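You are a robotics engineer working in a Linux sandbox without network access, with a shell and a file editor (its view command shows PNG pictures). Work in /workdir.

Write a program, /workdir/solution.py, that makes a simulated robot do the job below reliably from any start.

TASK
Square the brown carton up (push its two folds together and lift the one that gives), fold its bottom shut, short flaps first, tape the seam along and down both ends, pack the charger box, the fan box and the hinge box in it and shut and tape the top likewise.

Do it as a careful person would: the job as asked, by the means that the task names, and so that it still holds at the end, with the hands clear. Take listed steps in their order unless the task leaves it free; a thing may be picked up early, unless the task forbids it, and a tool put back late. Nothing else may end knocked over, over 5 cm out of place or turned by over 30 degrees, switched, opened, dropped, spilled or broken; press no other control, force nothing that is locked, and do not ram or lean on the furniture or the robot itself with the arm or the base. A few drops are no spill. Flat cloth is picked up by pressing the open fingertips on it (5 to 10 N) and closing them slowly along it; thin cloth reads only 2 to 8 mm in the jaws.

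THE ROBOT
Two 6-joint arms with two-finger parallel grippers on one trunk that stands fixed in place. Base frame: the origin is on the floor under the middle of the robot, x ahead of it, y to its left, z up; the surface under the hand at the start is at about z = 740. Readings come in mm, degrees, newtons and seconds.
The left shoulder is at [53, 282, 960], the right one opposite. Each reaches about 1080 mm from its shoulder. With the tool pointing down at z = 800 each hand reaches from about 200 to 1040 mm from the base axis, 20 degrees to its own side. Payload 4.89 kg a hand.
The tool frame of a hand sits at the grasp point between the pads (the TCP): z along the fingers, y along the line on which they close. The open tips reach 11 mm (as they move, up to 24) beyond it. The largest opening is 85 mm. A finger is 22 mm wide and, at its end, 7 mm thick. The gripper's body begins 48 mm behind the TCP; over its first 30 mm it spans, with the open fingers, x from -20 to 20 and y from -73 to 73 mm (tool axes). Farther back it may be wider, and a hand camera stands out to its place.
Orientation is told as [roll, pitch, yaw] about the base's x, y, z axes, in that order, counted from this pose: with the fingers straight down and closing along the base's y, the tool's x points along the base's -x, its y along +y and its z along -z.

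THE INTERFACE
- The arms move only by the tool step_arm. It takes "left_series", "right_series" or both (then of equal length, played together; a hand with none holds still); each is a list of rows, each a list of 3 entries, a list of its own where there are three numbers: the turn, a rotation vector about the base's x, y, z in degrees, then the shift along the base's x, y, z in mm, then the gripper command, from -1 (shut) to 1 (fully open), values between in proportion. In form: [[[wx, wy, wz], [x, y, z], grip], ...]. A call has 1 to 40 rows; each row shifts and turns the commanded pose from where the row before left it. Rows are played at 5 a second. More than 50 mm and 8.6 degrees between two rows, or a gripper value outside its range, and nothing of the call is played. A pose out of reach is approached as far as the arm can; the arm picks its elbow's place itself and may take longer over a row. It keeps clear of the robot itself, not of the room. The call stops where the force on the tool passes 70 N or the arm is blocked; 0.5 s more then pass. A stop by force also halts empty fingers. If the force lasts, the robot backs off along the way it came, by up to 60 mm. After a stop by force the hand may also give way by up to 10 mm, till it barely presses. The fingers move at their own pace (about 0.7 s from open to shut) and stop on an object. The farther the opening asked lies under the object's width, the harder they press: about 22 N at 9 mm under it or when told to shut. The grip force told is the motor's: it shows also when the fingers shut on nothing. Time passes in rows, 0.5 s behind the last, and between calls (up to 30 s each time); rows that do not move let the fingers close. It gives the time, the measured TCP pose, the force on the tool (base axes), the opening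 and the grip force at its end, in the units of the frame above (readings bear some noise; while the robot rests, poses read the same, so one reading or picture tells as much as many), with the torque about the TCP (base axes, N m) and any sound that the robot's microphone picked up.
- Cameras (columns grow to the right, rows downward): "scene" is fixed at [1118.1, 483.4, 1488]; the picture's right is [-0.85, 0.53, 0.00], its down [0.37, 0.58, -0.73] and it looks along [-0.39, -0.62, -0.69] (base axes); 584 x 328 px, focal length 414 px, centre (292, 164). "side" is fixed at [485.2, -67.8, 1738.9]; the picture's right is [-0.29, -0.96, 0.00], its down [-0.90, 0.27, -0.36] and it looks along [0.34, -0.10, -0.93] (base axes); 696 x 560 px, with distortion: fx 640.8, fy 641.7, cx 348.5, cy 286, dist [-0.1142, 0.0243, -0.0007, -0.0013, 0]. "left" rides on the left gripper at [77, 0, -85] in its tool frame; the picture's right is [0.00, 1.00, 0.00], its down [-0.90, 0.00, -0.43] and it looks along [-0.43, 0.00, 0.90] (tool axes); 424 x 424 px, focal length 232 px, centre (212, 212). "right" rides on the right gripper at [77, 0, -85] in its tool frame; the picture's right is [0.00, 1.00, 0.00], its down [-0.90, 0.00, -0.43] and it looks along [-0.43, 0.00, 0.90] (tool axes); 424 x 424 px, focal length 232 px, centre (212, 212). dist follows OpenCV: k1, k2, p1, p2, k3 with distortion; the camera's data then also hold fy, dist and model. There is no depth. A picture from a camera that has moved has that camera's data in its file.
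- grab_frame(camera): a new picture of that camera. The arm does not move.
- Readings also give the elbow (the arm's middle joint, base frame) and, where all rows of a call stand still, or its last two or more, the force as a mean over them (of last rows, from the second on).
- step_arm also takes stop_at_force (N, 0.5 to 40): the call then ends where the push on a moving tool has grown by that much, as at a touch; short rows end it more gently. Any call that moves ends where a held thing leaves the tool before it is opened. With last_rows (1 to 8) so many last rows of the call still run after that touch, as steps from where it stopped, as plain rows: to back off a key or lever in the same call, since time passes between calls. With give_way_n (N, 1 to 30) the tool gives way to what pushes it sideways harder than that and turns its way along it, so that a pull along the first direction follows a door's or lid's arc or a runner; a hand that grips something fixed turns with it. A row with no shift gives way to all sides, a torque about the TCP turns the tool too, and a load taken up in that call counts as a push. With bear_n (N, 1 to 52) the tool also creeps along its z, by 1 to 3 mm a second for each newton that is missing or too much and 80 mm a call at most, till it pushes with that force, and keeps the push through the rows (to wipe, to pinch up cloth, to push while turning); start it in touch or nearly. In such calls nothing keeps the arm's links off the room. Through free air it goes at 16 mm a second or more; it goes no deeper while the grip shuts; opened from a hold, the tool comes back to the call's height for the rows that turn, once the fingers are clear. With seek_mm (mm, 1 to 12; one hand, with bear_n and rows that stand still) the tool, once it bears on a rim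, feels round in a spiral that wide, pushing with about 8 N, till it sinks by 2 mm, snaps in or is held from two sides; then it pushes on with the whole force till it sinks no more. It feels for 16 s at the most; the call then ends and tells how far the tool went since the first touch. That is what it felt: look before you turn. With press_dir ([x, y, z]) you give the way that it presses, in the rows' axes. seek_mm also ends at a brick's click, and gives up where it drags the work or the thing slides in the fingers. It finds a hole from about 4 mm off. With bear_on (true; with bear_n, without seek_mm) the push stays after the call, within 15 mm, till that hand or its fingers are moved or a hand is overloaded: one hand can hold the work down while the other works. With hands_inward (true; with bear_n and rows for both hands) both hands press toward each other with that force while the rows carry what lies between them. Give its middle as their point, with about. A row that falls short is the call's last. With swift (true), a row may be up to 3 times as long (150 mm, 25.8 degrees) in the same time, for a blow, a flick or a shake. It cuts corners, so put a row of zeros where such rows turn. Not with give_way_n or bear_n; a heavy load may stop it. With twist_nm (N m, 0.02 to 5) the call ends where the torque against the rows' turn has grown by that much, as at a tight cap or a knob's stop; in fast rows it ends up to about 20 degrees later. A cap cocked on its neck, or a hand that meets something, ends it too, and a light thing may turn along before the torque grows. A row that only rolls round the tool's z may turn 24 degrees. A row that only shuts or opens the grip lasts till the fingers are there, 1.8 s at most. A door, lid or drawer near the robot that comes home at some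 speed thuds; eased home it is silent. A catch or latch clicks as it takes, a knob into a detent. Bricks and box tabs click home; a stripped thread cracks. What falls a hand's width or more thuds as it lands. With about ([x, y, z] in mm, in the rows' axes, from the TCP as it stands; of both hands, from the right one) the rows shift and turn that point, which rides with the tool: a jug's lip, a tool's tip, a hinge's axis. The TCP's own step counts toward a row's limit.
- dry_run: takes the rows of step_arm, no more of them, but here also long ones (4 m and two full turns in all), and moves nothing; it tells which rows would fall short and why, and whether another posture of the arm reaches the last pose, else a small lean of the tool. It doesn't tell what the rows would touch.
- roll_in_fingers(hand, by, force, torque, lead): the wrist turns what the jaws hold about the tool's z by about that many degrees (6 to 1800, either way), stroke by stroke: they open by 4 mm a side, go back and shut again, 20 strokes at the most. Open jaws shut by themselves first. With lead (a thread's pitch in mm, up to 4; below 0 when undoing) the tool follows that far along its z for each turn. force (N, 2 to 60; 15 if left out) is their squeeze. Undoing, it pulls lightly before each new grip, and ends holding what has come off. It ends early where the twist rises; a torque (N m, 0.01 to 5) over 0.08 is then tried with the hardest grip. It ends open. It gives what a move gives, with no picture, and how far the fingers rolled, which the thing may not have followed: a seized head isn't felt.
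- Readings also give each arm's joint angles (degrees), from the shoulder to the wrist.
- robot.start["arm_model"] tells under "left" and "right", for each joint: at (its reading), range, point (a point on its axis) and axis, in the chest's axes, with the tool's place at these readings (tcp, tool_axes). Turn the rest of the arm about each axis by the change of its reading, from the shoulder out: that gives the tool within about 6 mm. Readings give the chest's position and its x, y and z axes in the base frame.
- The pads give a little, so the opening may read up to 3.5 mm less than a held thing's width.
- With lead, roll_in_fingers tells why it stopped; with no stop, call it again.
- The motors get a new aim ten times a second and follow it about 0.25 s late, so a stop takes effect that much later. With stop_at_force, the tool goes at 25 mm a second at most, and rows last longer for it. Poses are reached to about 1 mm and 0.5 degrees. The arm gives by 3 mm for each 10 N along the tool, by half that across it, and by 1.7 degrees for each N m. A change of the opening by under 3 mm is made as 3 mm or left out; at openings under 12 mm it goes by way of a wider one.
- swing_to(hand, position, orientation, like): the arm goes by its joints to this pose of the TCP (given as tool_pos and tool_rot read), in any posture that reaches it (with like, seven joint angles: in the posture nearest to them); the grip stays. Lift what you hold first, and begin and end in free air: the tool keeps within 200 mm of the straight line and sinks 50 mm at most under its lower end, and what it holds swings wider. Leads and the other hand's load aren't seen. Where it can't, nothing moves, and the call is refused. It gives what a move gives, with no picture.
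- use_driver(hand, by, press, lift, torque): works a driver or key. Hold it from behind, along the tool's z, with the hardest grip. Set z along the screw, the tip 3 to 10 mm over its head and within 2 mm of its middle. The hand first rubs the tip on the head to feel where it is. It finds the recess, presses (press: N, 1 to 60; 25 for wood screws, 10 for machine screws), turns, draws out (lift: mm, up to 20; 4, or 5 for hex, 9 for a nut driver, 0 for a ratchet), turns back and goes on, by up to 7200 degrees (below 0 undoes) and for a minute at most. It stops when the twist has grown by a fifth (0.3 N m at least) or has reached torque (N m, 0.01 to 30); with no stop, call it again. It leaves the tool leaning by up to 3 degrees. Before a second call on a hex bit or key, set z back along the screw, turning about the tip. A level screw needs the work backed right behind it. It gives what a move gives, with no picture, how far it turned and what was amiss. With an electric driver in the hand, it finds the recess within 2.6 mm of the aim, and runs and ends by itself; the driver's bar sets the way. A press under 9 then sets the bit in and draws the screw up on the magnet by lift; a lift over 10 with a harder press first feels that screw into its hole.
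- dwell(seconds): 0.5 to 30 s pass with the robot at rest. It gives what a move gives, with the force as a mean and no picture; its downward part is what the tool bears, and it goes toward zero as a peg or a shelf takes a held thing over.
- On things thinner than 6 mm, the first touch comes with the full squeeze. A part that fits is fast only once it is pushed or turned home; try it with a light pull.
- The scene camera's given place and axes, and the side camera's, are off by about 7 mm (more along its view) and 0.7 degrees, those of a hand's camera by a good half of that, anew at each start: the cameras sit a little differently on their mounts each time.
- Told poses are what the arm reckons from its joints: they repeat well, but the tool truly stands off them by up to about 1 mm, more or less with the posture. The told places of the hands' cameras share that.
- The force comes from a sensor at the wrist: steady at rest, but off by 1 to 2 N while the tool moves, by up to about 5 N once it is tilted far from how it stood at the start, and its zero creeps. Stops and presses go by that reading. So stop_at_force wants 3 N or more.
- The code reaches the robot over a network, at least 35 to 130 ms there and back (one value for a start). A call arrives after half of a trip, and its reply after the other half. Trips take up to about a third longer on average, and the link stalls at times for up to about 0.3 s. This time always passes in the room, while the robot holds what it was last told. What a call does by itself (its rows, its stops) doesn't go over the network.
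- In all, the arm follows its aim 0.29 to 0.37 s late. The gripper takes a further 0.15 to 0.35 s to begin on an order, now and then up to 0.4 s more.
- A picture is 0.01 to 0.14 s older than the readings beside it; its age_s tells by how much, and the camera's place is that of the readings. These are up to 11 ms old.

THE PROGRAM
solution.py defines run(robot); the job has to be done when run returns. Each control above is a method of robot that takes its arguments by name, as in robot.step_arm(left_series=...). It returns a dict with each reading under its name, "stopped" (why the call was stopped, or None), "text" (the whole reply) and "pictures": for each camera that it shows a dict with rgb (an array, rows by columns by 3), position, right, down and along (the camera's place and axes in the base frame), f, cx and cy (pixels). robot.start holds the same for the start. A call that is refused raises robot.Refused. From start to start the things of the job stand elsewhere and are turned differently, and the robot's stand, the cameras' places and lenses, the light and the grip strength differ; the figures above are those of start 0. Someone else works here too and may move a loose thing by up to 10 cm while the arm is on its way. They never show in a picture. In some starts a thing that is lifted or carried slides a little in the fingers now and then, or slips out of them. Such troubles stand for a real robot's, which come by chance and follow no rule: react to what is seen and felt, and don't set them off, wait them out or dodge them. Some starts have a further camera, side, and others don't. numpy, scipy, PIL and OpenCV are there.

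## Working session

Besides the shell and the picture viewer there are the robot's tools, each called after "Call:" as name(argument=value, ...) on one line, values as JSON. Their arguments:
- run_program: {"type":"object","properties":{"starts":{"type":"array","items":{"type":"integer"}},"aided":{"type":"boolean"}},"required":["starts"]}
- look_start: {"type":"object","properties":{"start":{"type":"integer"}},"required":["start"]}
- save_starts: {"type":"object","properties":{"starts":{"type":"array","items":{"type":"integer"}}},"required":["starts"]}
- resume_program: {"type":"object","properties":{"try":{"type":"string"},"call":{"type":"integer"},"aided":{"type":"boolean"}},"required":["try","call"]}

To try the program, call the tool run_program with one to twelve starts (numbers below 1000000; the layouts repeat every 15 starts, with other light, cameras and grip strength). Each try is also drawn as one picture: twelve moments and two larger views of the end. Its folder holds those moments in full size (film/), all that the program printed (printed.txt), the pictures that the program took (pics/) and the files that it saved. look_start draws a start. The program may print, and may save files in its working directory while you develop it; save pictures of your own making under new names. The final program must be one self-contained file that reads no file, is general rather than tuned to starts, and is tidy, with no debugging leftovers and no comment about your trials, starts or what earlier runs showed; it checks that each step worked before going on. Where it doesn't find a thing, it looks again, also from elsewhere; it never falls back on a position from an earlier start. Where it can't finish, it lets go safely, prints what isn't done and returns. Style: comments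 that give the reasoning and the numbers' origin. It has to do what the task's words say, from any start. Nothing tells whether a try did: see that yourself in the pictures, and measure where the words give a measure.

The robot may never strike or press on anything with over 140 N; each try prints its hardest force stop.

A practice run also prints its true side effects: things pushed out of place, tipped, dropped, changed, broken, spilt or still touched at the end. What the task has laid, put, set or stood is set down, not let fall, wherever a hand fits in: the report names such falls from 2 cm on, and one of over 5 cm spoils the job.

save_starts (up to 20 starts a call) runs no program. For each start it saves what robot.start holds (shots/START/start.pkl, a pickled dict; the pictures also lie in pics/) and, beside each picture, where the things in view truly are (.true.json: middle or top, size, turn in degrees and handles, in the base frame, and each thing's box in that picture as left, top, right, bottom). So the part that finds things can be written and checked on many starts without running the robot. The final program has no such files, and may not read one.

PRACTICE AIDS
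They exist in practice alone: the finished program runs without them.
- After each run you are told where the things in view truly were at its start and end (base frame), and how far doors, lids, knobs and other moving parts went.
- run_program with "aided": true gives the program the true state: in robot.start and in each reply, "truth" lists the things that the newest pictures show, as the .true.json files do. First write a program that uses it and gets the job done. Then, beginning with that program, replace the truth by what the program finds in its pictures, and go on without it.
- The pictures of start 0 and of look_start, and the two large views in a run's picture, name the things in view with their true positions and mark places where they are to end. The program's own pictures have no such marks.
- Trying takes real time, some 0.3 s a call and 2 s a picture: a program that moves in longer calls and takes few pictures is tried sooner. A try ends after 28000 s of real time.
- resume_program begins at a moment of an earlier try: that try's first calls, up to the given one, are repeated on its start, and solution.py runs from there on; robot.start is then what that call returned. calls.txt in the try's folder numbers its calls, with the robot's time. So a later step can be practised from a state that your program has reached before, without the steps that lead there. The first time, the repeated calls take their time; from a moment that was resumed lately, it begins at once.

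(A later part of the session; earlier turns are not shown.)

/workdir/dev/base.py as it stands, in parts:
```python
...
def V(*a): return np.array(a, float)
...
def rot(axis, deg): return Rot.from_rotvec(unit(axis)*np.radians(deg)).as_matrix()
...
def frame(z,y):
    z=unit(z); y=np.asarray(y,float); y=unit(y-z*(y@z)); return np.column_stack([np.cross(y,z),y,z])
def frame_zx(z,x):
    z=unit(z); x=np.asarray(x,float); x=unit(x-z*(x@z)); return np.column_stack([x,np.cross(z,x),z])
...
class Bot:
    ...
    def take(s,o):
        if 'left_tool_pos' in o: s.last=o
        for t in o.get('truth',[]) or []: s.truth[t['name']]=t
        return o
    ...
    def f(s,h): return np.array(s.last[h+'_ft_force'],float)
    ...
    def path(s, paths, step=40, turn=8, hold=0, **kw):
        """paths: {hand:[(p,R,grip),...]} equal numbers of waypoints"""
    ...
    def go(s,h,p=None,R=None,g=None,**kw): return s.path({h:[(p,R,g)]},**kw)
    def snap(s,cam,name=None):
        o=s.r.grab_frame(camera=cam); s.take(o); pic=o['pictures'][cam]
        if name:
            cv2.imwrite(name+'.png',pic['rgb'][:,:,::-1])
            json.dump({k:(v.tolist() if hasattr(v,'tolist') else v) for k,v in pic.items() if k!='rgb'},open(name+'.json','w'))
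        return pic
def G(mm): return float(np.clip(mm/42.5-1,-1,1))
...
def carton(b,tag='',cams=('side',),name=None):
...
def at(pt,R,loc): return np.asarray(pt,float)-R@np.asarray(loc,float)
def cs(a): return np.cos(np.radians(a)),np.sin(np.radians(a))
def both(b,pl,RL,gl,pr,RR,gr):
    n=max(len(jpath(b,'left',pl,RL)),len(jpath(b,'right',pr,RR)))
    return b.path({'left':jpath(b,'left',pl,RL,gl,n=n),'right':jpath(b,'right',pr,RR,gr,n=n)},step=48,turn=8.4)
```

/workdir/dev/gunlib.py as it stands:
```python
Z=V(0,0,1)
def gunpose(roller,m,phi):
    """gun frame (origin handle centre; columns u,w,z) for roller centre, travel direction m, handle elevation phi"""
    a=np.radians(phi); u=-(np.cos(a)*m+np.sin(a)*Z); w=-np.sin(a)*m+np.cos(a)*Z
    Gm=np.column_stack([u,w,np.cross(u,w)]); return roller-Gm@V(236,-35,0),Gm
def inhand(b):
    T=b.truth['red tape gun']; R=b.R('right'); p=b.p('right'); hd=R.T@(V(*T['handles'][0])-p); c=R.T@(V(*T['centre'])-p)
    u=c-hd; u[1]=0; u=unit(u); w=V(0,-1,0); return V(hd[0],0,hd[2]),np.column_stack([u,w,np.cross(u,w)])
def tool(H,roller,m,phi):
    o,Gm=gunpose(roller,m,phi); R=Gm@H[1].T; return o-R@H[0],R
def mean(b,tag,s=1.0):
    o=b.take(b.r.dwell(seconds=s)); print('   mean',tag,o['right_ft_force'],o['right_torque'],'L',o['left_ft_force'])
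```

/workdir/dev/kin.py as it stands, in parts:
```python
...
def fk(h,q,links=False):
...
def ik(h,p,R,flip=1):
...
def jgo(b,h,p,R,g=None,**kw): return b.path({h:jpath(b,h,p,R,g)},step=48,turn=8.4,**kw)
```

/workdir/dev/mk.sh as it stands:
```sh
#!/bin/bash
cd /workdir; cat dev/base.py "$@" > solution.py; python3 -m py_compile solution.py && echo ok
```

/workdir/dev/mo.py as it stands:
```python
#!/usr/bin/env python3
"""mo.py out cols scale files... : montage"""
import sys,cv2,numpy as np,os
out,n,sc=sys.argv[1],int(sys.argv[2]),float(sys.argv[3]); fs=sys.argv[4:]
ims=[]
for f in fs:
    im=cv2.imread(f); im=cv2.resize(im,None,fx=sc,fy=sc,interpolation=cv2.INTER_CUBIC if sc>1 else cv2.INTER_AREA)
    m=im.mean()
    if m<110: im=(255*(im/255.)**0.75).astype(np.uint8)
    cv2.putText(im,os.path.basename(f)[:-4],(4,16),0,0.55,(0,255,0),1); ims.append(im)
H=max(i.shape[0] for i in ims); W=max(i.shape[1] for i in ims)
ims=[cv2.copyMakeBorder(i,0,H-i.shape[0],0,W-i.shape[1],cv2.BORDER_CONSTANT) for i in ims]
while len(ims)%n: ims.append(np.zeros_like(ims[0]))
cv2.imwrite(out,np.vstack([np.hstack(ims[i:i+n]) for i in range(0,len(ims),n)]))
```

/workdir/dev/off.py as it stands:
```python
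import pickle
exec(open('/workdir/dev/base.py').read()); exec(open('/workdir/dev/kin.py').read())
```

```bash
cd /workdir
cat > dev/p1.py <<'E'
exec(open('/workdir/dev/off.py').read()); exec(open('/workdir/dev/gunlib.py').read())
def marg(h,p,R):
    q=ik(h,p,R)
    return None if q is None else q
def sq(C,gam,pitch,beta,side):
    s=V(np.cos(np.radians(gam)),-np.sin(np.radians(gam)),0); a=np.cross(Z,s)
    c,sn=cs(pitch); d=-a*sn-Z*c; sg=s if side=='left' else -s
    cb,sb=cs(beta); R=frame_zx(d*cb+sg*sb,-sg)
    return at(C-sg*110,R,V(-11,0,19)),R
for C,gam in(((720,-250),90),((760,-250),90),((720,-270),45),((760,-270),45),((740,-270),60)):
  for beta in(25,40):
    print('C',C,'gam',gam,'beta',beta)
    for pitch,z in((-65,815),(-35,880),(0,890),(25,867),(35,867)):
        out=[]
        for h in('left','right'):
            p,R=sq(V(*C,z),gam,pitch,beta,h); q=ik(h,p,R)
            out.append('None' if q is None else str(np.round(q).astype(int))+' zmin %d'%min(l[2] for l in fk(h,q,True)[2][2:6]))
        print('  ',pitch,*out)
H=(V(-23.4,0,-23.4),np.column_stack([V(.707,0,.707),V(0,-1,0),np.cross(V(.707,0,.707),V(0,-1,0))]))
for C,gam in(((720,-270),30),((720,-270),45),((720,-270),60),((760,-270),45),((760,-300),45)):
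  s=V(np.cos(np.radians(gam)),-np.sin(np.radians(gam)),0); m=-s
  for top in(921,848):
    print('tape',C,gam,top)
    for e,dz,phi in((121,-60,135),(121,-60,120),(121,-60,105),(110,11,100),(0,11,45),(-110,11,30),(-121,-60,30),(-121,-60,0),(-121,-60,-30)):
        p,R=tool(H,V(*C,top+dz)+s*e,m,phi); q=ik('right',p,R)
        print('   ',e,dz,phi,p,None if q is None else np.round(q).astype(int))
E
python3 dev/p1.py
```

```text
C (720, -250) gam 90 beta 25
   -65 [ 32  62  87 217  94 -77] zmin 820 [ -25   52  122  230   43 -105] zmin 830
   -35 [ 29  45  86 172  83 -67] zmin 1003 [ -21   26  117  167   54 -111] zmin 1029
   0 [ 24  48  63 122  67 -64] zmin 1103 [ -17   30   90  112   66 -109] zmin 1121
   25 [ 21  63  34  83  58 -67] zmin 1077 [ -15   44   67   80   72 -104] zmin 1077
   35 None [ -14   51   55   67   74 -102] zmin 1056
C (720, -250) gam 90 beta 40
   -65 [ 26  64  87 222  74 -79] zmin 802 [ -29   53  117  212   26 -118] zmin 829
   -35 [ 23  48  88 182  65 -69] zmin 965 [ -26   29  113  153   40 -124] zmin 1019
   0 [ 20  48  72 135  53 -65] zmin 1055 [ -22   32   89  105   53 -117] zmin 1082
   25 [ 18  57  53 101  45 -66] zmin 1041 [ -19   45   69   77   60 -110] zmin 1041
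   35 [ 18  62  42  85  42 -68] zmin 1024 [ -18   51   59   65   62 -107] zmin 1024
C (760, -250) gam 90 beta 25
   -65 [ 30  64  81 213  93 -78] zmin 820 [ -23   53  115  226   45 -103] zmin 828
   -35 [ 27  48  79 169  82 -68] zmin 1003 [ -20   30  110  165   55 -110] zmin 1027
   0 [ 23  53  53 116  67 -65] zmin 1104 [ -16   34   82  109   66 -107] zmin 1121
   25 [ 20  79   2  67  58 -68] zmin 1041 [ -14   50   56   76   71 -103] zmin 1077
   35 None [ -13   58   42   61   73 -101] zmin 1056
C (760, -250) gam 90 beta 40
   -65 [ 24  66  81 217  73 -80] zmin 802 [ -27   55  110  210   27 -114] zmin 825
   -35 [ 22  51  81 178  65 -70] zmin 966 [ -24   33  106  152   40 -121] zmin 1016
   0 [ 19  52  63 130  53 -66] zmin 1056 [ -20   37   81  102   53 -116] zmin 1082
   25 [ 17  64  40  94  45 -67] zmin 1041 [ -18   51   59   73   59 -109] zmin 1041
   35 [ 17  71  24  75  42 -69] zmin 1024 [ -18   57   47   60   61 -106] zmin 1024
C (720, -270) gam 45 beta 25
   -65 [ 53  67  67 174 150 -32] zmin 849 [-25  50  89 123  23 174] zmin 913
   -35 [ 47  48  76 153 122 -15] zmin 1021 [ -19   42   77  107   49 -166] zmin 1069
   0 [ 36  42  79 145  86  -8] zmin 1080 [ -10   51   48   79   76 -148] zmin 1121
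   25 [ 28  44  80 144  61  -6] zmin 1043 None
   35 [ 26  46  79 142  51  -5] zmin 1027 None
C (720, -270) gam 45 beta 40
   -65 [ 50  68  74 203 139 -50] zmin 809 [-24  57  68  78  28 146] zmin 896
   -35 [ 45  49  86 180 116 -24] zmin 966 None
   0 [ 35  42  89 171  84  -7] zmin 1019 [ -12   63   28   56   70 -154] zmin 1082
   25 [ 28  45  90 172  60   3] zmin 981 None
   35 [ 26  47  90 173  51   7] zmin 965 None
C (760, -270) gam 45 beta 25
   -65 [ 50  70  61 173 149 -35] zmin 845 None
   -35 [ 44  51  71 152 121 -17] zmin 1019 [ -18   47   68  104   49 -165] zmin 1069
   0 [ 34  45  72 142  85 -10] zmin 1080 [ -10   60   33   72   76 -147] zmin 1121
   25 [ 27  48  73 140  60  -7] zmin 1044 None
   35 [ 24  50  72 138  51  -7] zmin 1029 None
C (760, -270) gam 45 beta 40
   -65 [ 48  70  69 201 136 -52] zmin 808 [-22  62  57  74  27 148] zmin 896
   -35 [ 42  51  81 178 114 -26] zmin 965 None
   0 [ 33  45  84 168  83  -9] zmin 1019 None
   25 [ 27  48  84 168  59   1] zmin 982 None
   35 [ 24  50  83 168  50   6] zmin 966 None
C (740, -270) gam 60 beta 25
   -65 [ 46  67  73 198 134 -55] zmin 828 [ -26   51  100  166   23 -153] zmin 887
   -35 [ 40  47  80 165 110 -35] zmin 1008 [ -21   37   88  126   48 -149] zmin 1069
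   0 [ 31  44  73 140  78 -27] zmin 1084 [ -13   47   58   87   72 -136] zmin 1121
   25 [ 24  50  67 125  56 -27] zmin 1062 [  -9   69   19   53   85 -125] zmin 1077
   35 [ 22  52  63 116  48 -29] zmin 1054 None
C (740, -270) gam 60 beta 40
   -65 [ 42  66  80 215 118 -63] zmin 803 [-27  51  87 112  21 170] zmin 896
   -35 [ 37  48  88 187  99 -40] zmin 960 [ -22   44   75   98   42 -165] zmin 1037
   0 [ 28  44  85 164  70 -25] zmin 1024 [ -16   55   46   69   64 -144] zmin 1082
   25 [ 23  48  80 153  50 -19] zmin 1000 None
   35 [ 21  50  78 148  42 -17] zmin 991 None
tape (720, -270) 30 921
    121 -60 135 [ 970.5 -414.6  979.7] None
    121 -60 120 [ 938.9 -396.4 1019.2] [-20  70   7  56  41 -76]
    121 -60 105 [ 899.5 -373.7 1047.9] [-19  45  51  93  43 -74]
    110 11 100 [ 875.6 -359.9 1125.8] [-18  38  53  93  44 -73]
    0 11 45 [ 617.2 -210.6 1100.2] [ -2   1 129 186  67 -69]
    -110 11 30 [ 487.7 -135.9 1063.8] [ 18   3 144 216  89 -68]
    -121 -60 30 [ 478.2 -130.4  992.8] [ 20  18 147 235  91 -68]
    -121 -60 0 [ 439.5 -108.   896. ] None
    -121 -60 -30 [ 447.9 -112.9  789.9] [  26   87  112  -50   96 -115]
tape (720, -270) 30 848
    121 -60 135 [ 970.5 -414.6  906.7] None
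    121 -60 120 [ 938.9 -396.4  946.2] [-20  66  25  71  41 -76]
    121 -60 105 [ 899.5 -373.7  974.9] [-19  47  58 102  43 -74]
    110 11 100 [ 875.6 -359.9 1052.8] [-18  39  62 103  44 -73]
    0 11 45 [ 617.2 -210.6 1027.2] [ -2  10 133 200  67 -69]
    -110 11 30 [ 487.7 -135.9  990.8] [ 18  19 147 235  89 -68]
    -121 -60 30 [ 478.2 -130.4  919.8] [ 20  36 147 252  91 -68]
    -121 -60 0 [ 439.5 -108.   823. ] None
    -121 -60 -30 [ 447.9 -112.9  716.9] [  26   97  102  -50   96 -115]
tape (720, -270) 45 921
    121 -60 135 [ 924.5 -474.5  979.7] [-26  63  29  65  34 -66]
    121 -60 120 [ 898.7 -448.7 1019.2] [-25  47  53  92  38 -61]
    121 -60 105 [ 866.6 -416.6 1047.9] [-22  35  71 115  44 -57]
    110 11 100 [ 847.1 -397.1 1125.8] [-21  28  71 114  46 -56]
    0 11 45 [ 636.  -186.  1100.2] [ 10   6 123 189  90 -55]
    -110 11 30 [ 530.3  -80.3 1063.8] [ 34  15 128 210 117 -56]
    -121 -60 30 [522.6 -72.6 992.8] [ 35  25 130 222 119 -56]
    -121 -60 0 [491. -41. 896.] [ 45  58 116 264 135 -90]
    -121 -60 -30 [497.8 -47.8 789.9] None
tape (720, -270) 45 848
    121 -60 135 [ 924.5 -474.5  906.7] [-26  65  36  74  34 -66]
    121 -60 120 [ 898.7 -448.7  946.2] [-25  50  59 101  38 -61]
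    121 -60 105 [ 866.6 -416.6  974.9] [-22  39  76 124  44 -57]
    110 11 100 [ 847.1 -397.1 1052.8] [-21  31  78 123  46 -56]
    0 11 45 [ 636.  -186.  1027.2] [ 10  15 128 202  90 -55]
    -110 11 30 [530.3 -80.3 990.8] [ 34  26 130 223 117 -56]
    -121 -60 30 [522.6 -72.6 919.8] [ 35  38 130 234 119 -56]
    -121 -60 0 [491. -41. 823.] [ 45  69 110 269 135 -90]
    -121 -60 -30 [497.8 -47.8 716.9] None
tape (720, -270) 60 921
    121 -60 135 [ 864.6 -520.5  979.7] [-32  45  66  99  31 -50]
    121 -60 120 [ 846.4 -488.9 1019.2] [-29  35  77 118  38 -44]
    121 -60 105 [ 823.7 -449.5 1047.9] [-25  27  88 135  47 -41]
    110 11 100 [ 809.9 -425.6 1125.8] [-23  20  86 131  50 -40]
    0 11 45 [ 660.6 -167.2 1100.2] [ 18  13 115 185 110 -42]
    -110 11 30 [ 585.9  -37.7 1063.8] [ 40  25 111 195 136 -45]
    -121 -60 30 [580.4 -28.2 992.8] [ 41  33 112 204 137 -44]
    -121 -60 0 [558.   10.5 896. ] [ 48  63  92 245 153 -90]
    -121 -60 -30 [562.9   2.1 789.9] None
tape (720, -270) 60 848
    121 -60 135 [ 864.6 -520.5  906.7] [-32  49  70 106  31 -50]
    121 -60 120 [ 846.4 -488.9  946.2] [-29  40  82 126  38 -44]
    121 -60 105 [ 823.7 -449.5  974.9] [-25  31  92 144  47 -41]
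    110 11 100 [ 809.9 -425.6 1052.8] [-23  24  92 141  50 -40]
    0 11 45 [ 660.6 -167.2 1027.2] [ 18  20 119 197 110 -42]
    -110 11 30 [585.9 -37.7 990.8] [ 40  33 112 205 136 -45]
    -121 -60 30 [580.4 -28.2 919.8] [ 41  43 112 213 137 -44]
    -121 -60 0 [558.   10.5 823. ] [ 48  72  87 249 153 -90]
    -121 -60 -30 [562.9   2.1 716.9] None
tape (760, -270) 45 921
    121 -60 135 [ 964.5 -474.5  979.7] None
    121 -60 120 [ 938.7 -448.7 1019.2] [-24  54  40  88  38 -59]
    121 -60 105 [ 906.6 -416.6 1047.9] [-21  41  62 112  44 -56]
    110 11 100 [ 887.1 -397.1 1125.8] [-20  34  62 112  46 -54]
    0 11 45 [ 676.  -186.  1100.2] [  9  11 118 188  89 -55]
    -110 11 30 [ 570.3  -80.3 1063.8] [ 31  18 124 209 115 -58]
    -121 -60 30 [562.6 -72.6 992.8] [ 32  27 126 220 116 -57]
    -121 -60 0 [531. -41. 896.] [ 41  58 113 261 131 -90]
    -121 -60 -30 [537.8 -47.8 789.9] None
tape (760, -270) 45 848
    121 -60 135 [ 964.5 -474.5  906.7] [-25  78  10  62  33 -64]
    121 -60 120 [ 938.7 -448.7  946.2] [-24  56  47  97  38 -59]
    121 -60 105 [ 906.6 -416.6  974.9] [-21  44  67 121  44 -56]
    110 11 100 [ 887.1 -397.1 1052.8] [-20  36  70 121  46 -54]
    0 11 45 [ 676.  -186.  1027.2] [  9  18 122 200  89 -55]
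    -110 11 30 [570.3 -80.3 990.8] [ 31  28 126 221 115 -58]
    -121 -60 30 [562.6 -72.6 919.8] [ 32  39 126 231 116 -57]
    -121 -60 0 [531. -41. 823.] [ 41  69 107 266 131 -90]
    -121 -60 -30 [537.8 -47.8 716.9] None
tape (760, -300) 45 921
    121 -60 135 [ 964.5 -504.5  979.7] None
    121 -60 120 [ 938.7 -478.7 1019.2] [-25  56  36  83  38 -62]
    121 -60 105 [ 906.6 -446.6 1047.9] [-23  42  60 109  44 -59]
    110 11 100 [ 887.1 -427.1 1125.8] [-22  35  61 109  46 -57]
    0 11 45 [ 676.  -216.  1100.2] [  5   9 120 189  86 -57]
    -110 11 30 [ 570.3 -110.3 1063.8] [ 27  15 128 211 111 -59]
    -121 -60 30 [ 562.6 -102.6  992.8] [ 28  26 130 223 113 -59]
    -121 -60 0 [531. -71. 896.] [ 38  58 117 265 128 -90]
    -121 -60 -30 [537.8 -77.8 789.9] None
tape (760, -300) 45 848
    121 -60 135 [ 964.5 -504.5  906.7] None
    121 -60 120 [ 938.7 -478.7  946.2] [-25  58  44  92  38 -62]
    121 -60 105 [ 906.6 -446.6  974.9] [-23  45  65 118  44 -59]
    110 11 100 [ 887.1 -427.1 1052.8] [-22  37  68 118  46 -57]
    0 11 45 [ 676.  -216.  1027.2] [  5  17 124 201  86 -57]
    -110 11 30 [ 570.3 -110.3  990.8] [ 27  26 130 224 111 -59]
    -121 -60 30 [ 562.6 -102.6  919.8] [ 28  38 129 235 113 -59]
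    -121 -60 0 [531. -71. 823.] [ 38  69 111 270 128 -90]
    -121 -60 -30 [537.8 -77.8 716.9] None
```

```bash
cd /workdir
cat > dev/job.py <<'E'
def axes(gam):
    c,sn=cs(gam); s=V(c,-sn,0); return s,np.cross(Z,s)
def open_up(b,O,s,Ogoal):
    a=np.cross(Z,s)
    RL=frame_zx(a*0.3-Z,-s); RR=frame_zx(a*0.3-Z,s); L=V(-11,0,23.8)
    pl=at(O-8*s,RL,L); pr=at(O+385*s,RR,L)
    both(b,pl+Z*60,RL,-1,pr+Z*60,RR,-1)
    b.path({'left':[(pl+Z*10,)],'right':[(pr+Z*10,)]})
    b.go('left',pl-Z*10,step=2,stop_at_force=4); b.go('right',pr-Z*10,step=2,stop_at_force=4); b.go('right',b.c('right')+Z*1.5)
    b.go('right',b.c('right')-s*45,step=3,stop_at_force=8); b.last['stopped']=None
    O=b.p('left')+RL@L; zl=O[2]; z0=(b.p('right')+RR@L)[2]; O[2]=740
    shift=((Ogoal-O)@s)*s
    def right(sv,h,k=0): return (at(O+shift*k+s*sv+Z*(z0-740+h),RR,L),RR)
    def left(t,k):
        R=rot(a,-t)@RL if (rot(a,-t)@RL)[:,2]@s>0 else rot(a,t)@RL
        return (at(O+shift*k+Z*(zl-740+22*np.sin(np.radians(t))),R,L),R)
    def arc(al,pre,k=1): c,sn=cs(al); return right(220+150*c-pre,150*sn-5,k)
    b.path({'right':[right(345,12)]},step=2)
    W=((15,16,0,0),(25,9,0,0),(40,4,0,0),(55,1,5,.3),(70,0,12,.7),(80,0,18,1))
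    b.path({'right':[arc(al,pre,k) for al,pre,t,k in W],'left':[left(t,k) for al,pre,t,k in W]},step=10,turn=4); carton(b,80)
    b.path({'right':[arc(al,0) for al in(65,50,35,25)]+[arc(15,-2)]},step=15); carton(b,15)
    O=O+shift; shift=0*shift
    b.go('left',b.c('left')-s*8+Z*20); b.go('left',b.c('left')-s*10+Z*130); carton(b,'free')
    c,sn=cs(45); R=frame(a*sn-Z*c,-s); p=at(O+s*130-a*112+Z*3.3,R,V(11,0,22.3))
    jgo(b,'left',p-a*70+Z*150,R,G(40)); b.path({'left':[(p-a*40+Z*20,),(p+Z*7,)]})
    b.go('left',p-Z*10,step=2,stop_at_force=6); print('flap touch',b.p('left')-p); b.go('left',b.c('left')-Z*4); carton(b,'in')
    def wall(al):
        c,sn=cs(al); r=np.interp(al,[75,110],[146,130]); return right(220+r*c+3.3*sn*(al>75),r*sn-3.3*c*(al>75)+1)
    top=150
    b.path({'right':[arc(al,0) for al in(25,35,45,55,65,75)]+[wall(al) for al in range(80,top+1,5)]},step=15); carton(b,top); b.snap('scene','over')
    b.path({'right':[wall(al) for al in range(top,79,-5)]},step=15); b.go('right',b.c('right')+s*25); carton(b,'rest')
    b.snap('left','mouth')
    b.path({'left':[(b.c('left')+Z*10,),(b.c('left')+Z*40-a*60,)],'right':[(None,),(b.c('right')+Z*40+s*30,)]})
    return O+s*110+Z*78.3
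def squeeze_pose(C,gam,pitch,h,half,beta=25):
    s,a=axes(gam); c,sn=cs(pitch); d=-a*sn-Z*c; sg=s if h=='left' else -s
    cb,sb=cs(beta); R=frame_zx(d*cb+sg*sb,-sg)
    return at(C-sg*half,R,V(-11,0,19)),R
def tip(b,C0,gam0,C1,gam1,ext0,ext1):
    """ext0: (depth below, reach away from robot) of the carton from C0 before; ext1 = depth below afterwards"""
    H=('left','right'); g=G(60)
    P=lambda C,gam,pitch,half:{h:squeeze_pose(C,gam,pitch,h,half) for h in H}
    s,a=axes(gam0); w=P(C0-a*120+Z*110,gam0,-50,175)
    both(b,*w['left'],g,*w['right'],g)
    ws=[P(C0-a*40+Z*20,gam0,-65,135),P(C0,gam0,-65,120)]
    b.path({h:[w[h] for w in ws] for h in H}); b.take(b.r.dwell(seconds=0.6)); f0={h:b.f(h) for h in H}
    half=113.3-3.5
    w=P(C0,gam0,-65,half); b.path({h:[w[h]] for h in H},step=3); b.take(b.r.dwell(seconds=0.6)); print('squeeze',[(b.f(h)-f0[h]) for h in H]); carton(b,'sq',cams=('scene',),name='sq')
    ws=[]
    for t in np.linspace(0,1,16):
        c,sn=cs(90*t); C=C0+(C1-C0)*t; C[2]=740+ext0*c+ext1*sn+8
        ws.append(P(C,gam0+(gam1-gam0)*t,-65+90*t,half))
    b.path({h:[w[h] for w in ws[:8]] for h in H},step=15,turn=4);carton(b,'mid',cams=('scene',),name='mid')
    b.path({h:[w[h] for w in ws[8:]] for h in H},step=15,turn=4);carton(b,'air',cams=('scene',),name='air')
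    C=C1.copy(); C[2]=740+ext1
    w=P(C,gam1,25,half); b.path({h:[w[h]] for h in H},step=3); carton(b,'down')
    ws=[P(C,gam1,25,122),P(C+Z*20,gam1,10,145)]; b.path({h:[w[h] for w in ws] for h in H},step=8); carton(b,'let go',cams=('scene','side'),name='stood')
    return C
E
cat > dev/m.py <<'E'
def run(robot):
    b=Bot(robot); T=b.truth['brown carton']
    s=rot(Z,T['yaw'])@V(1,0,0); O=V(*T['centre'][:2],740)-110*s
    C=open_up(b,O,s,V(0,-140,0)); print(C)
    tip(b,C,90,V(720,-260,0),60,78.3,127)
E
dev/mk.sh dev/kin.py dev/job.py dev/m.py
```

```text
ok
```

Call:
run_program(starts=[0], aided=true)

```text
start 0: the program ran to its end; ended at 66 s after 42 calls; force stops 1, the hardest at 85 N; side effects: none; picture: runs/018_start0/film.png
truly, at the start (base frame, mm): brown carton middle [795.0, -165.0, 742.0], turned -90.0 degrees; charger box middle [682.0, 46.0, 758.0], turned 109.0 degrees; brown carton inside top [750.0, -165.0, 818.0], turned -90.0 degrees; fan box middle [1026.0, 4.0, 752.0], turned 82.0 degrees; hinge box middle [956.0, 53.0, 753.0], turned -87.0 degrees; brown carton back bottom flap middle [706.0, -315.0, 751.0], turned to 0.0 degrees (shut 90.0, open 0.0); brown carton back wall middle [795.0, -315.0, 751.0], turned to 178.0 degrees (shut 90.0, open 0.0); brown carton front bottom flap middle [706.0, -165.0, 742.0], turned to 0.0 degrees (shut 90.0, open 0.0); green plug middle [836.0, 160.0, 746.0], turned 1.0 degrees; brown carton left bottom flap middle [710.0, -130.0, 748.0], turned to 0.0 degrees (shut 90.0, open 0.0); white plug middle [866.0, 184.0, 746.0], turned 1.0 degrees; brown carton back top flap middle [884.0, -315.0, 751.0], turned to 0.0 degrees (shut 90.0, open 0.0); brown carton left wall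 middle [795.0, -130.0, 748.0], turned to 2.0 degrees (shut 90.0, open 0.0); red plug middle [894.0, 152.0, 747.0], turned 179.0 degrees; yellow plug middle [926.0, 184.0, 746.0], turned 1.0 degrees; brown carton front top flap middle [884.0, -165.0, 742.0], turned to 0.0 degrees (shut 90.0, open 0.0)
truly, at the end (base frame, mm): brown carton middle [873.0, -140.0, 742.0], turned -110.0 degrees; charger box middle [688.0, 36.0, 758.0], turned 111.0 degrees; brown carton inside top [831.0, -125.0, 818.0], turned -110.0 degrees; fan box middle [1026.0, 4.0, 752.0], turned 82.0 degrees; hinge box middle [956.0, 53.0, 753.0], turned -87.0 degrees; brown carton back bottom flap middle [756.0, -202.0, 858.0], turned to 1.6 degrees (shut 90.0, open 0.0); brown carton right wall middle [819.0, -291.0, 799.0], turned to 49.4 degrees (shut 90.0, open 0.0); brown carton right top flap middle [899.0, -319.0, 799.0], turned to -0.0 degrees (shut 90.0, open 0.0); brown carton back wall middle [840.0, -232.0, 859.0], turned to 130.6 degrees (shut 90.0, open 0.0); brown carton right bottom flap middle [739.0, -262.0, 799.0], turned to -0.1 degrees (shut 90.0, open 0.0); brown carton back top flap middle [924.0, -262.0, 859.0], turned to 0.0 degrees (shut 90.0, open 0.0); brown carton left bottom flap middle [814.0, -53.0, 801.0], turned to 0.9 degrees (shut 90.0, open 0.0); red tape gun middle [810.0, -574.0, 769.0], turned 5.0 degrees; brown carton front bottom flap middle [789.0, -110.0, 742.0], turned to 0.4 degrees (shut 90.0, open 0.0); brown carton left wall middle [894.0, -81.0, 802.0], turned to 49.4 degrees (shut 90.0, open 0.0); brown carton front top flap middle [956.0, -170.0, 742.0], turned to 0.4 degrees (shut 90.0, open 0.0)
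truly, parts that move: brown carton back bottom flap turns from 90 (shut) to 0 (open) degrees: 0 at the start, -0.7 to 1.7 on the way, 1.6 at the end; brown carton back wall turns from 90 (shut) to 0 (open) degrees: 178 at the start, 45 to 178 on the way, 130.6 at the end; brown carton front bottom flap turns from 90 (shut) to 0 (open) degrees: 0 at the start, 0 to 0.4 on the way, 0.4 at the end; brown carton left bottom flap turns from 90 (shut) to 0 (open) degrees: 0 at the start, 0 to 0.9 on the way, 0.9 at the end; brown carton back top flap turns from 90 (shut) to 0 (open) degrees: 0 at the start, 0 to 0 on the way, 0 at the end; brown carton left wall turns from 90 (shut) to 0 (open) degrees: 2 at the start, 2 to 135 on the way, 49.4 at the end; brown carton front top flap turns from 90 (shut) to 0 (open) degrees: 0 at the start, 0 to 0.4 on the way, 0.4 at the end; brown carton left top flap turns from 90 (shut) to 0 (open) degrees: 0 at the start, 0 to 0 on the way, 0 at the end
  <80> t=20.9 c[796.0, -253.0, 744.0] yaw-90.0 tilt1 kbf=-0 ktf=-0 kw=97 fbf=0 ftf=0 lbf=-0 ltf=-0 lw=83 rbf=-0 rtf=-0 rw=83  | FL [0.8, 1.8, -1.9] FR [-0.9, -1.6, 0.5] 
  <15> t=24.2 c[796.0, -252.0, 742.0] yaw-90.0 tilt0 kbf=0 ktf=-0 kw=152 fbf=0 ftf=0 lbf=-0 ltf=-0 lw=28 rbf=-0  | FL [0.7, 0.6, -1.0] FR [-1.3, 0.1, 1.2] 
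  <free> t=26.6 c[796.0, -252.0, 742.0] yaw-90.0 tilt0 kbf=0 ktf=-0 kw=152 fbf=0 ftf=0 lbf=-0 ltf=-0 lw=28 rbf=-0  | FL [0.5, 0.2, -0.3] FR [-0.6, -0.5, 1.8] 
flap touch [ 0.7  0.4 -0.8]
  <in> t=35.5 c[796.0, -252.0, 742.0] yaw-90.0 tilt0 kbf=0 ktf=-0 kw=152 fbf=-0 ftf=0 lbf=-0 ltf=-0 lw=28 rbf=-0  | FL [0.1, 2.8, 7.3] FR [-1.1, -1.0, 0.8] 
  !! short right [ -2.9   7.9 -25.9] [0.3 1.6 0.7] []
  <150> t=41.6 c[799.0, -237.0, 742.0] yaw-87.0 tilt0 kbf=0 ktf=-0 kw=45 fbf=0 ftf=0 lbf=-0 ltf=-0 lw=135 rbf=-0 rtf=-0 rw=135  | FL [2.3, 4.3, 5.4] FR [-3.5, -22.9, 47.0] 
  <rest> t=43.8 c[793.0, -181.0, 742.0] yaw-78.0 tilt0 kbf=0 ktf=0 kw=78 fbf=-0 ftf=0 lbf=0 ltf=0 lw=102 rbf=-0 rtf=-0 rw=102  | FL [0.8, 2.8, 2.9] FR [-0.7, -1.0, 1.0] 
[ 796.  -250.   818.3]
squeeze [array([ 0.3, -1.1, -1.1]), array([ 0.2,  0.1, -0.6])]
  <sq> t=55.1 c[873.0, -140.0, 742.0] yaw-110.0 tilt0 kbf=2 ktf=0 kw=140 fbf=0 ftf=0 lbf=1 ltf=0 lw=40 rbf=-0 rtf=-0 rw=40  | FL [1.0, 0.5, -2.0] FR [-3.8, 0.3, 1.3] 
  <mid> t=58.8 c[873.0, -140.0, 742.0] yaw-110.0 tilt0 kbf=2 ktf=0 kw=131 fbf=0 lbf=1 ltf=0 lw=49 rbf=-0 rtf=-0 rw=49  | FL [0.4, 0.4, -1.5] FR [-2.6, 0.0, 0.9] 
  <air> t=62.8 c[873.0, -140.0, 742.0] yaw-110.0 tilt0 kbf=2 ktf=0 kw=131 fbf=0 ftf=0 lbf=1 lw=49 rbf=-0 rtf=-0 rw=49  | FL [0.4, -1.4, -2.7] FR [-1.8, 0.6, 0.8] 
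  <down> t=64.1 c[873.0, -140.0, 742.0] yaw-110.0 tilt0 kbf=2 ktf=0 kw=131 fbf=0 ftf=0 lbf=1 lw=49 rbf=-0 rtf=-0 rw=49  | FL [-1.0, -2.5, -2.1] FR [-2.1, 0.2, 1.1] 
  <let go> t=66.1 c[873.0, -140.0, 742.0] yaw-110.0 tilt0 kbf=2 ktf=0 kw=131 fbf=0 ftf=0 lbf=1 lw=49 rbf=-0 rtf=-0 rw=49  | FL [-0.1, -0.4, -1.5] FR [-1.8, 1.2, 0.2]
```

```bash
cd /workdir
python3 - <<'E'
s=open('dev/job.py').read()
old=s[s.index("    top=150"):s.index("    b.snap('left','mouth')")]
new='''    b.path({'right':[arc(al,0) for al in(25,35,45,55,65,75)]+[wall(al) for al in range(80,126,5)]},step=15); carton(b,125)
    b.path({'right':[wall(al) for al in(130,135,140)]},step=2,stop_at_force=4); carton(b,'top')
    b.path({'right':[wall(al) for al in range(125,69,-5)]},step=15); carton(b,'rest')
    b.path({'right':[wall(al) for al in range(75,126,5)]},step=15)
    b.path({'right':[wall(al) for al in(130,135,140)]},step=2,stop_at_force=4); carton(b,'top'); b.r.dwell(seconds=30)
    b.path({'right':[wall(al) for al in range(125,69,-5)]},step=15); carton(b,'rest'); b.r.dwell(seconds=30); carton(b,'later'); b.go('right',b.c('right')+s*25)
'''
s=s.replace(old,new)
open('dev/job.py','w').write(s)
E
dev/mk.sh dev/kin.py dev/job.py dev/m.py
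```

```text
ok
```

Call:
run_program(starts=[0], aided=true)

```text
start 0: the program ran to its end; ended at 142 s after 51 calls; force stops 0; side effects: none; picture: runs/019_start0/film.png
truly, at the start (base frame, mm): brown carton middle [795.0, -165.0, 742.0], turned -90.0 degrees; charger box middle [682.0, 46.0, 758.0], turned 109.0 degrees; brown carton inside top [750.0, -165.0, 818.0], turned -90.0 degrees; fan box middle [1026.0, 4.0, 752.0], turned 82.0 degrees; hinge box middle [956.0, 53.0, 753.0], turned -87.0 degrees; brown carton back bottom flap middle [706.0, -315.0, 751.0], turned to 0.0 degrees (shut 90.0, open 0.0); brown carton back wall middle [795.0, -315.0, 751.0], turned to 178.0 degrees (shut 90.0, open 0.0); brown carton front bottom flap middle [706.0, -165.0, 742.0], turned to 0.0 degrees (shut 90.0, open 0.0); green plug middle [836.0, 160.0, 746.0], turned 1.0 degrees; brown carton left bottom flap middle [710.0, -130.0, 748.0], turned to 0.0 degrees (shut 90.0, open 0.0); white plug middle [866.0, 184.0, 746.0], turned 1.0 degrees; brown carton back top flap middle [884.0, -315.0, 751.0], turned to 0.0 degrees (shut 90.0, open 0.0); brown carton left wall middle [795.0, -130.0, 748.0], turned to 2.0 degrees (shut 90.0, open 0.0); red plug middle [894.0, 152.0, 747.0], turned 179.0 degrees; yellow plug middle [926.0, 184.0, 746.0], turned 1.0 degrees; brown carton front top flap middle [884.0, -165.0, 742.0], turned to 0.0 degrees (shut 90.0, open 0.0)
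truly, at the end (base frame, mm): brown carton middle [674.0, -287.0, 866.0], turned -63.0 degrees; charger box middle [687.0, 38.0, 758.0], turned 111.0 degrees; brown carton inside top [743.0, -253.0, 911.0], turned -63.0 degrees; fan box middle [1026.0, 4.0, 752.0], turned 82.0 degrees; hinge box middle [956.0, 53.0, 753.0], turned -87.0 degrees; brown carton right wall middle [792.0, -349.0, 866.0], turned to 93.0 degrees (shut 90.0, open 0.0); brown carton left wall middle [691.0, -149.0, 866.0], turned to 93.0 degrees (shut 90.0, open 0.0); brown carton right bottom flap middle [792.0, -349.0, 951.0], turned to -0.0 degrees (shut 90.0, open 0.0); brown carton left bottom flap middle [691.0, -150.0, 951.0], turned to 1.4 degrees (shut 90.0, open 0.0); brown carton right top flap middle [791.0, -349.0, 782.0], turned to -0.0 degrees (shut 90.0, open 0.0); brown carton left top flap middle [691.0, -149.0, 782.0], turned to 0.2 degrees (shut 90.0, open 0.0); brown carton front bottom flap middle [674.0, -287.0, 955.0], turned to 0.0 degrees (shut 90.0, open 0.0); brown carton back wall middle [808.0, -211.0, 866.0], turned to 87.0 degrees (shut 90.0, open 0.0); brown carton back bottom flap middle [808.0, -211.0, 955.0], turned to -0.3 degrees (shut 90.0, open 0.0); brown carton front top flap middle [675.0, -287.0, 778.0], turned to 1.2 degrees (shut 90.0, open 0.0); red tape gun middle [810.0, -574.0, 769.0], turned 5.0 degrees
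truly, parts that move: brown carton back bottom flap turns from 90 (shut) to 0 (open) degrees: 0 at the start, -0.3 to 0 on the way, -0.3 at the end; brown carton back wall turns from 90 (shut) to 0 (open) degrees: 178 at the start, 45 to 178 on the way, 87 at the end; brown carton front bottom flap turns from 90 (shut) to 0 (open) degrees: 0 at the start, 0 to 0 on the way, 0 at the end; brown carton left bottom flap turns from 90 (shut) to 0 (open) degrees: 0 at the start, 0 to 3.4 on the way, 1.4 at the end; brown carton back top flap turns from 90 (shut) to 0 (open) degrees: 0 at the start, 0 to 0 on the way, 0 at the end; brown carton left wall turns from 90 (shut) to 0 (open) degrees: 2 at the start, 2 to 135 on the way, 93 at the end; brown carton front top flap turns from 90 (shut) to 0 (open) degrees: 0 at the start, 0 to 12.7 on the way, 1.2 at the end; brown carton left top flap turns from 90 (shut) to 0 (open) degrees: 0 at the start, 0 to 0.2 on the way, 0.2 at the end
bf=-0  | FL [0.0, -0.5, -0.9] FR [0.3, -0.8, 1.1] 
flap touch [ 1.2 -0.1 -0.7]
  <in> t=35.5 c[797.0, -252.0, 742.0] yaw-90.0 tilt0 kbf=-0 ktf=-0 kw=153 fbf=-0 ftf=0 lbf=-0 ltf=0 lw=27 rbf=-0  | FL [0.4, 2.5, 6.7] FR [-0.6, -0.6, 1.0] 
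  <125> t=40.6 c[797.0, -252.0, 742.0] yaw-90.0 tilt0 kbf=-0 ktf=0 kw=54 fbf=-0 ftf=0 lbf=-0 ltf=0 lw=126 rbf=-0 rtf=-0 rw=126  | FL [0.6, 2.2, 6.2] FR [-1.3, -2.4, 1.3] 
  <top> t=44.1 c[797.0, -251.0, 742.0] yaw-90.0 tilt0 kbf=-0 ktf=0 kw=45 fbf=-0 ftf=0 lbf=-0 ltf=0 lw=135 rbf=-0 rtf=-0 rw=135  | FL [1.1, 2.0, 1.6] FR [-0.9, -1.2, 2.1] stopped in row 15 (right hand): the force on the tool changed by as much as was asked; the commanded pose now lies on the row's line, as far along as the tool got
  <rest> t=47.5 c[797.0, -251.0, 742.0] yaw-90.0 tilt0 kbf=0 ktf=0 kw=98 fbf=-0 ftf=0 lbf=-0 lw=82 rbf=-0 rtf=-0 rw=82  | FL [0.7, 1.5, 1.4] FR [-0.7, -0.4, 1.2] 
  <top> t=54.2 c[798.0, -247.0, 742.0] yaw-89.0 tilt0 kbf=0 ktf=0 kw=45 fbf=-0 ftf=0 lbf=-0 ltf=-0 lw=135 rbf=-0 rtf=-0 rw=135  | FL [0.8, 1.4, 1.1] FR [-0.4, -1.4, 1.5] stopped in row 16 (right hand): the force on the tool changed by as much as was asked; the commanded pose now lies on the row's line, as far along as the tool got
  <rest> t=88.0 c[798.0, -247.0, 742.0] yaw-89.0 tilt0 kbf=0 ktf=0 kw=87 fbf=-0 ftf=0 lbf=-0 lw=93 rbf=-0 rtf=-0 rw=93  | FL [0.6, 1.2, 0.1] FR [-0.5, -1.1, 0.5] 
  <later> t=88.0 c[798.0, -247.0, 742.0] yaw-89.0 tilt0 kbf=0 ktf=0 kw=88 fbf=-0 ftf=0 lbf=-0 lw=92 rbf=-0 rtf=-0 rw=92  | FL [0.6, 1.2, 0.1] FR [-0.5, -1.1, 0.5] 
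[ 796.3 -250.   818.3]
squeeze [array([-0.3,  8.7,  1.3]), array([-0.2, -9.3,  2.8])]
  <sq> t=130.9 c[808.0, -254.0, 742.0] yaw-94.0 tilt0 kbf=-0 ktf=0 kw=88 fbf=0 ftf=0 lbf=3 ltf=-0 lw=92 rbf=-0 rtf=-0 rw=92  | FL [-0.8, 10.8, -0.5] FR [-3.2, -9.1, 3.5] 
  <mid> t=134.6 c[721.0, -269.0, 826.0] yaw-79.0 tilt41 kbf=-0 ktf=0 kw=88 fbf=0 ftf=4 lbf=3 ltf=-0 lw=92 rbf=-0 rtf=-0 rw=92  | FL [-1.1, 9.0, 1.0] FR [-0.5, -7.9, -0.6] 
  <air> t=138.6 c[665.0, -295.0, 858.0] yaw-64.0 tilt76 kbf=-0 ktf=0 kw=84 fbf=0 ftf=12 lbf=2 ltf=0 lw=96 rbf=-0 rtf=0 rw=96  | FL [-3.2, 5.0, 1.9] FR [2.5, -5.5, 3.3] 
  <down> t=139.9 c[665.0, -294.0, 858.0] yaw-65.0 tilt77 kbf=-0 ktf=0 kw=84 fbf=0 ftf=13 lbf=2 ltf=0 lw=96 rbf=-0 rtf=-0 rw=96  | FL [-4.0, 3.8, 1.8] FR [3.0, -5.2, 5.5] 
  <let go> t=141.9 c[674.0, -287.0, 866.0] yaw-63.0 tilt90 kbf=-0 kw=87 fbf=0 ftf=1 lbf=1 ltf=0 lw=93 rbf=-0 rtf=-0 rw=93  | FL [-0.3, -1.6, -1.8] FR [-2.5, 1.0, 0.1]
```

```bash
cd /workdir && cat runs/019_start0/calls.txt | tr '\n' ';'; python3 dev/mo.py tmp/a.png 2 1.3 runs/019_start0/sq_scene.png runs/019_start0/mid_scene.png runs/019_start0/air_scene.png runs/019_start0/stood_side.png
```

```text
1 3.9 s step_arm;2 5.0 s step_arm;3 7.0 s step_arm;4 9.0 s step_arm;5 9.8 s step_arm;6 12.8 s step_arm;7 16.3 s step_arm;8 20.9 s step_arm;9 21.0 s grab_frame;10 24.3 s step_arm;11 24.3 s grab_frame;12 25.2 s step_arm;13 26.7 s step_arm;14 26.7 s grab_frame;15 30.6 s step_arm;16 32.5 s step_arm;17 34.6 s step_arm;18 35.5 s step_arm;19 35.5 s grab_frame;20 40.6 s step_arm;21 40.7 s grab_frame;22 44.1 s step_arm;23 44.2 s grab_frame;24 47.5 s step_arm;25 47.5 s grab_frame;26 50.4 s step_arm;27 54.2 s step_arm;28 54.2 s grab_frame;29 84.8 s dwell;30 88.0 s step_arm;31 88.1 s grab_frame;32 118.7 s dwell;33 118.7 s grab_frame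;34 119.6 s step_arm;35 119.7 s grab_frame;36 121.0 s step_arm;37 125.2 s step_arm;38 127.1 s step_arm;39 128.3 s dwell;40 129.7 s step_arm;41 130.9 s dwell;42 130.9 s grab_frame;43 134.6 s step_arm;44 134.7 s grab_frame;45 138.6 s step_arm;46 138.7 s grab_frame;47 139.9 s step_arm;48 140.0 s grab_frame;49 141.9 s step_arm;50 141.9 s grab_frame;51 142.0 s grab_frame;
```

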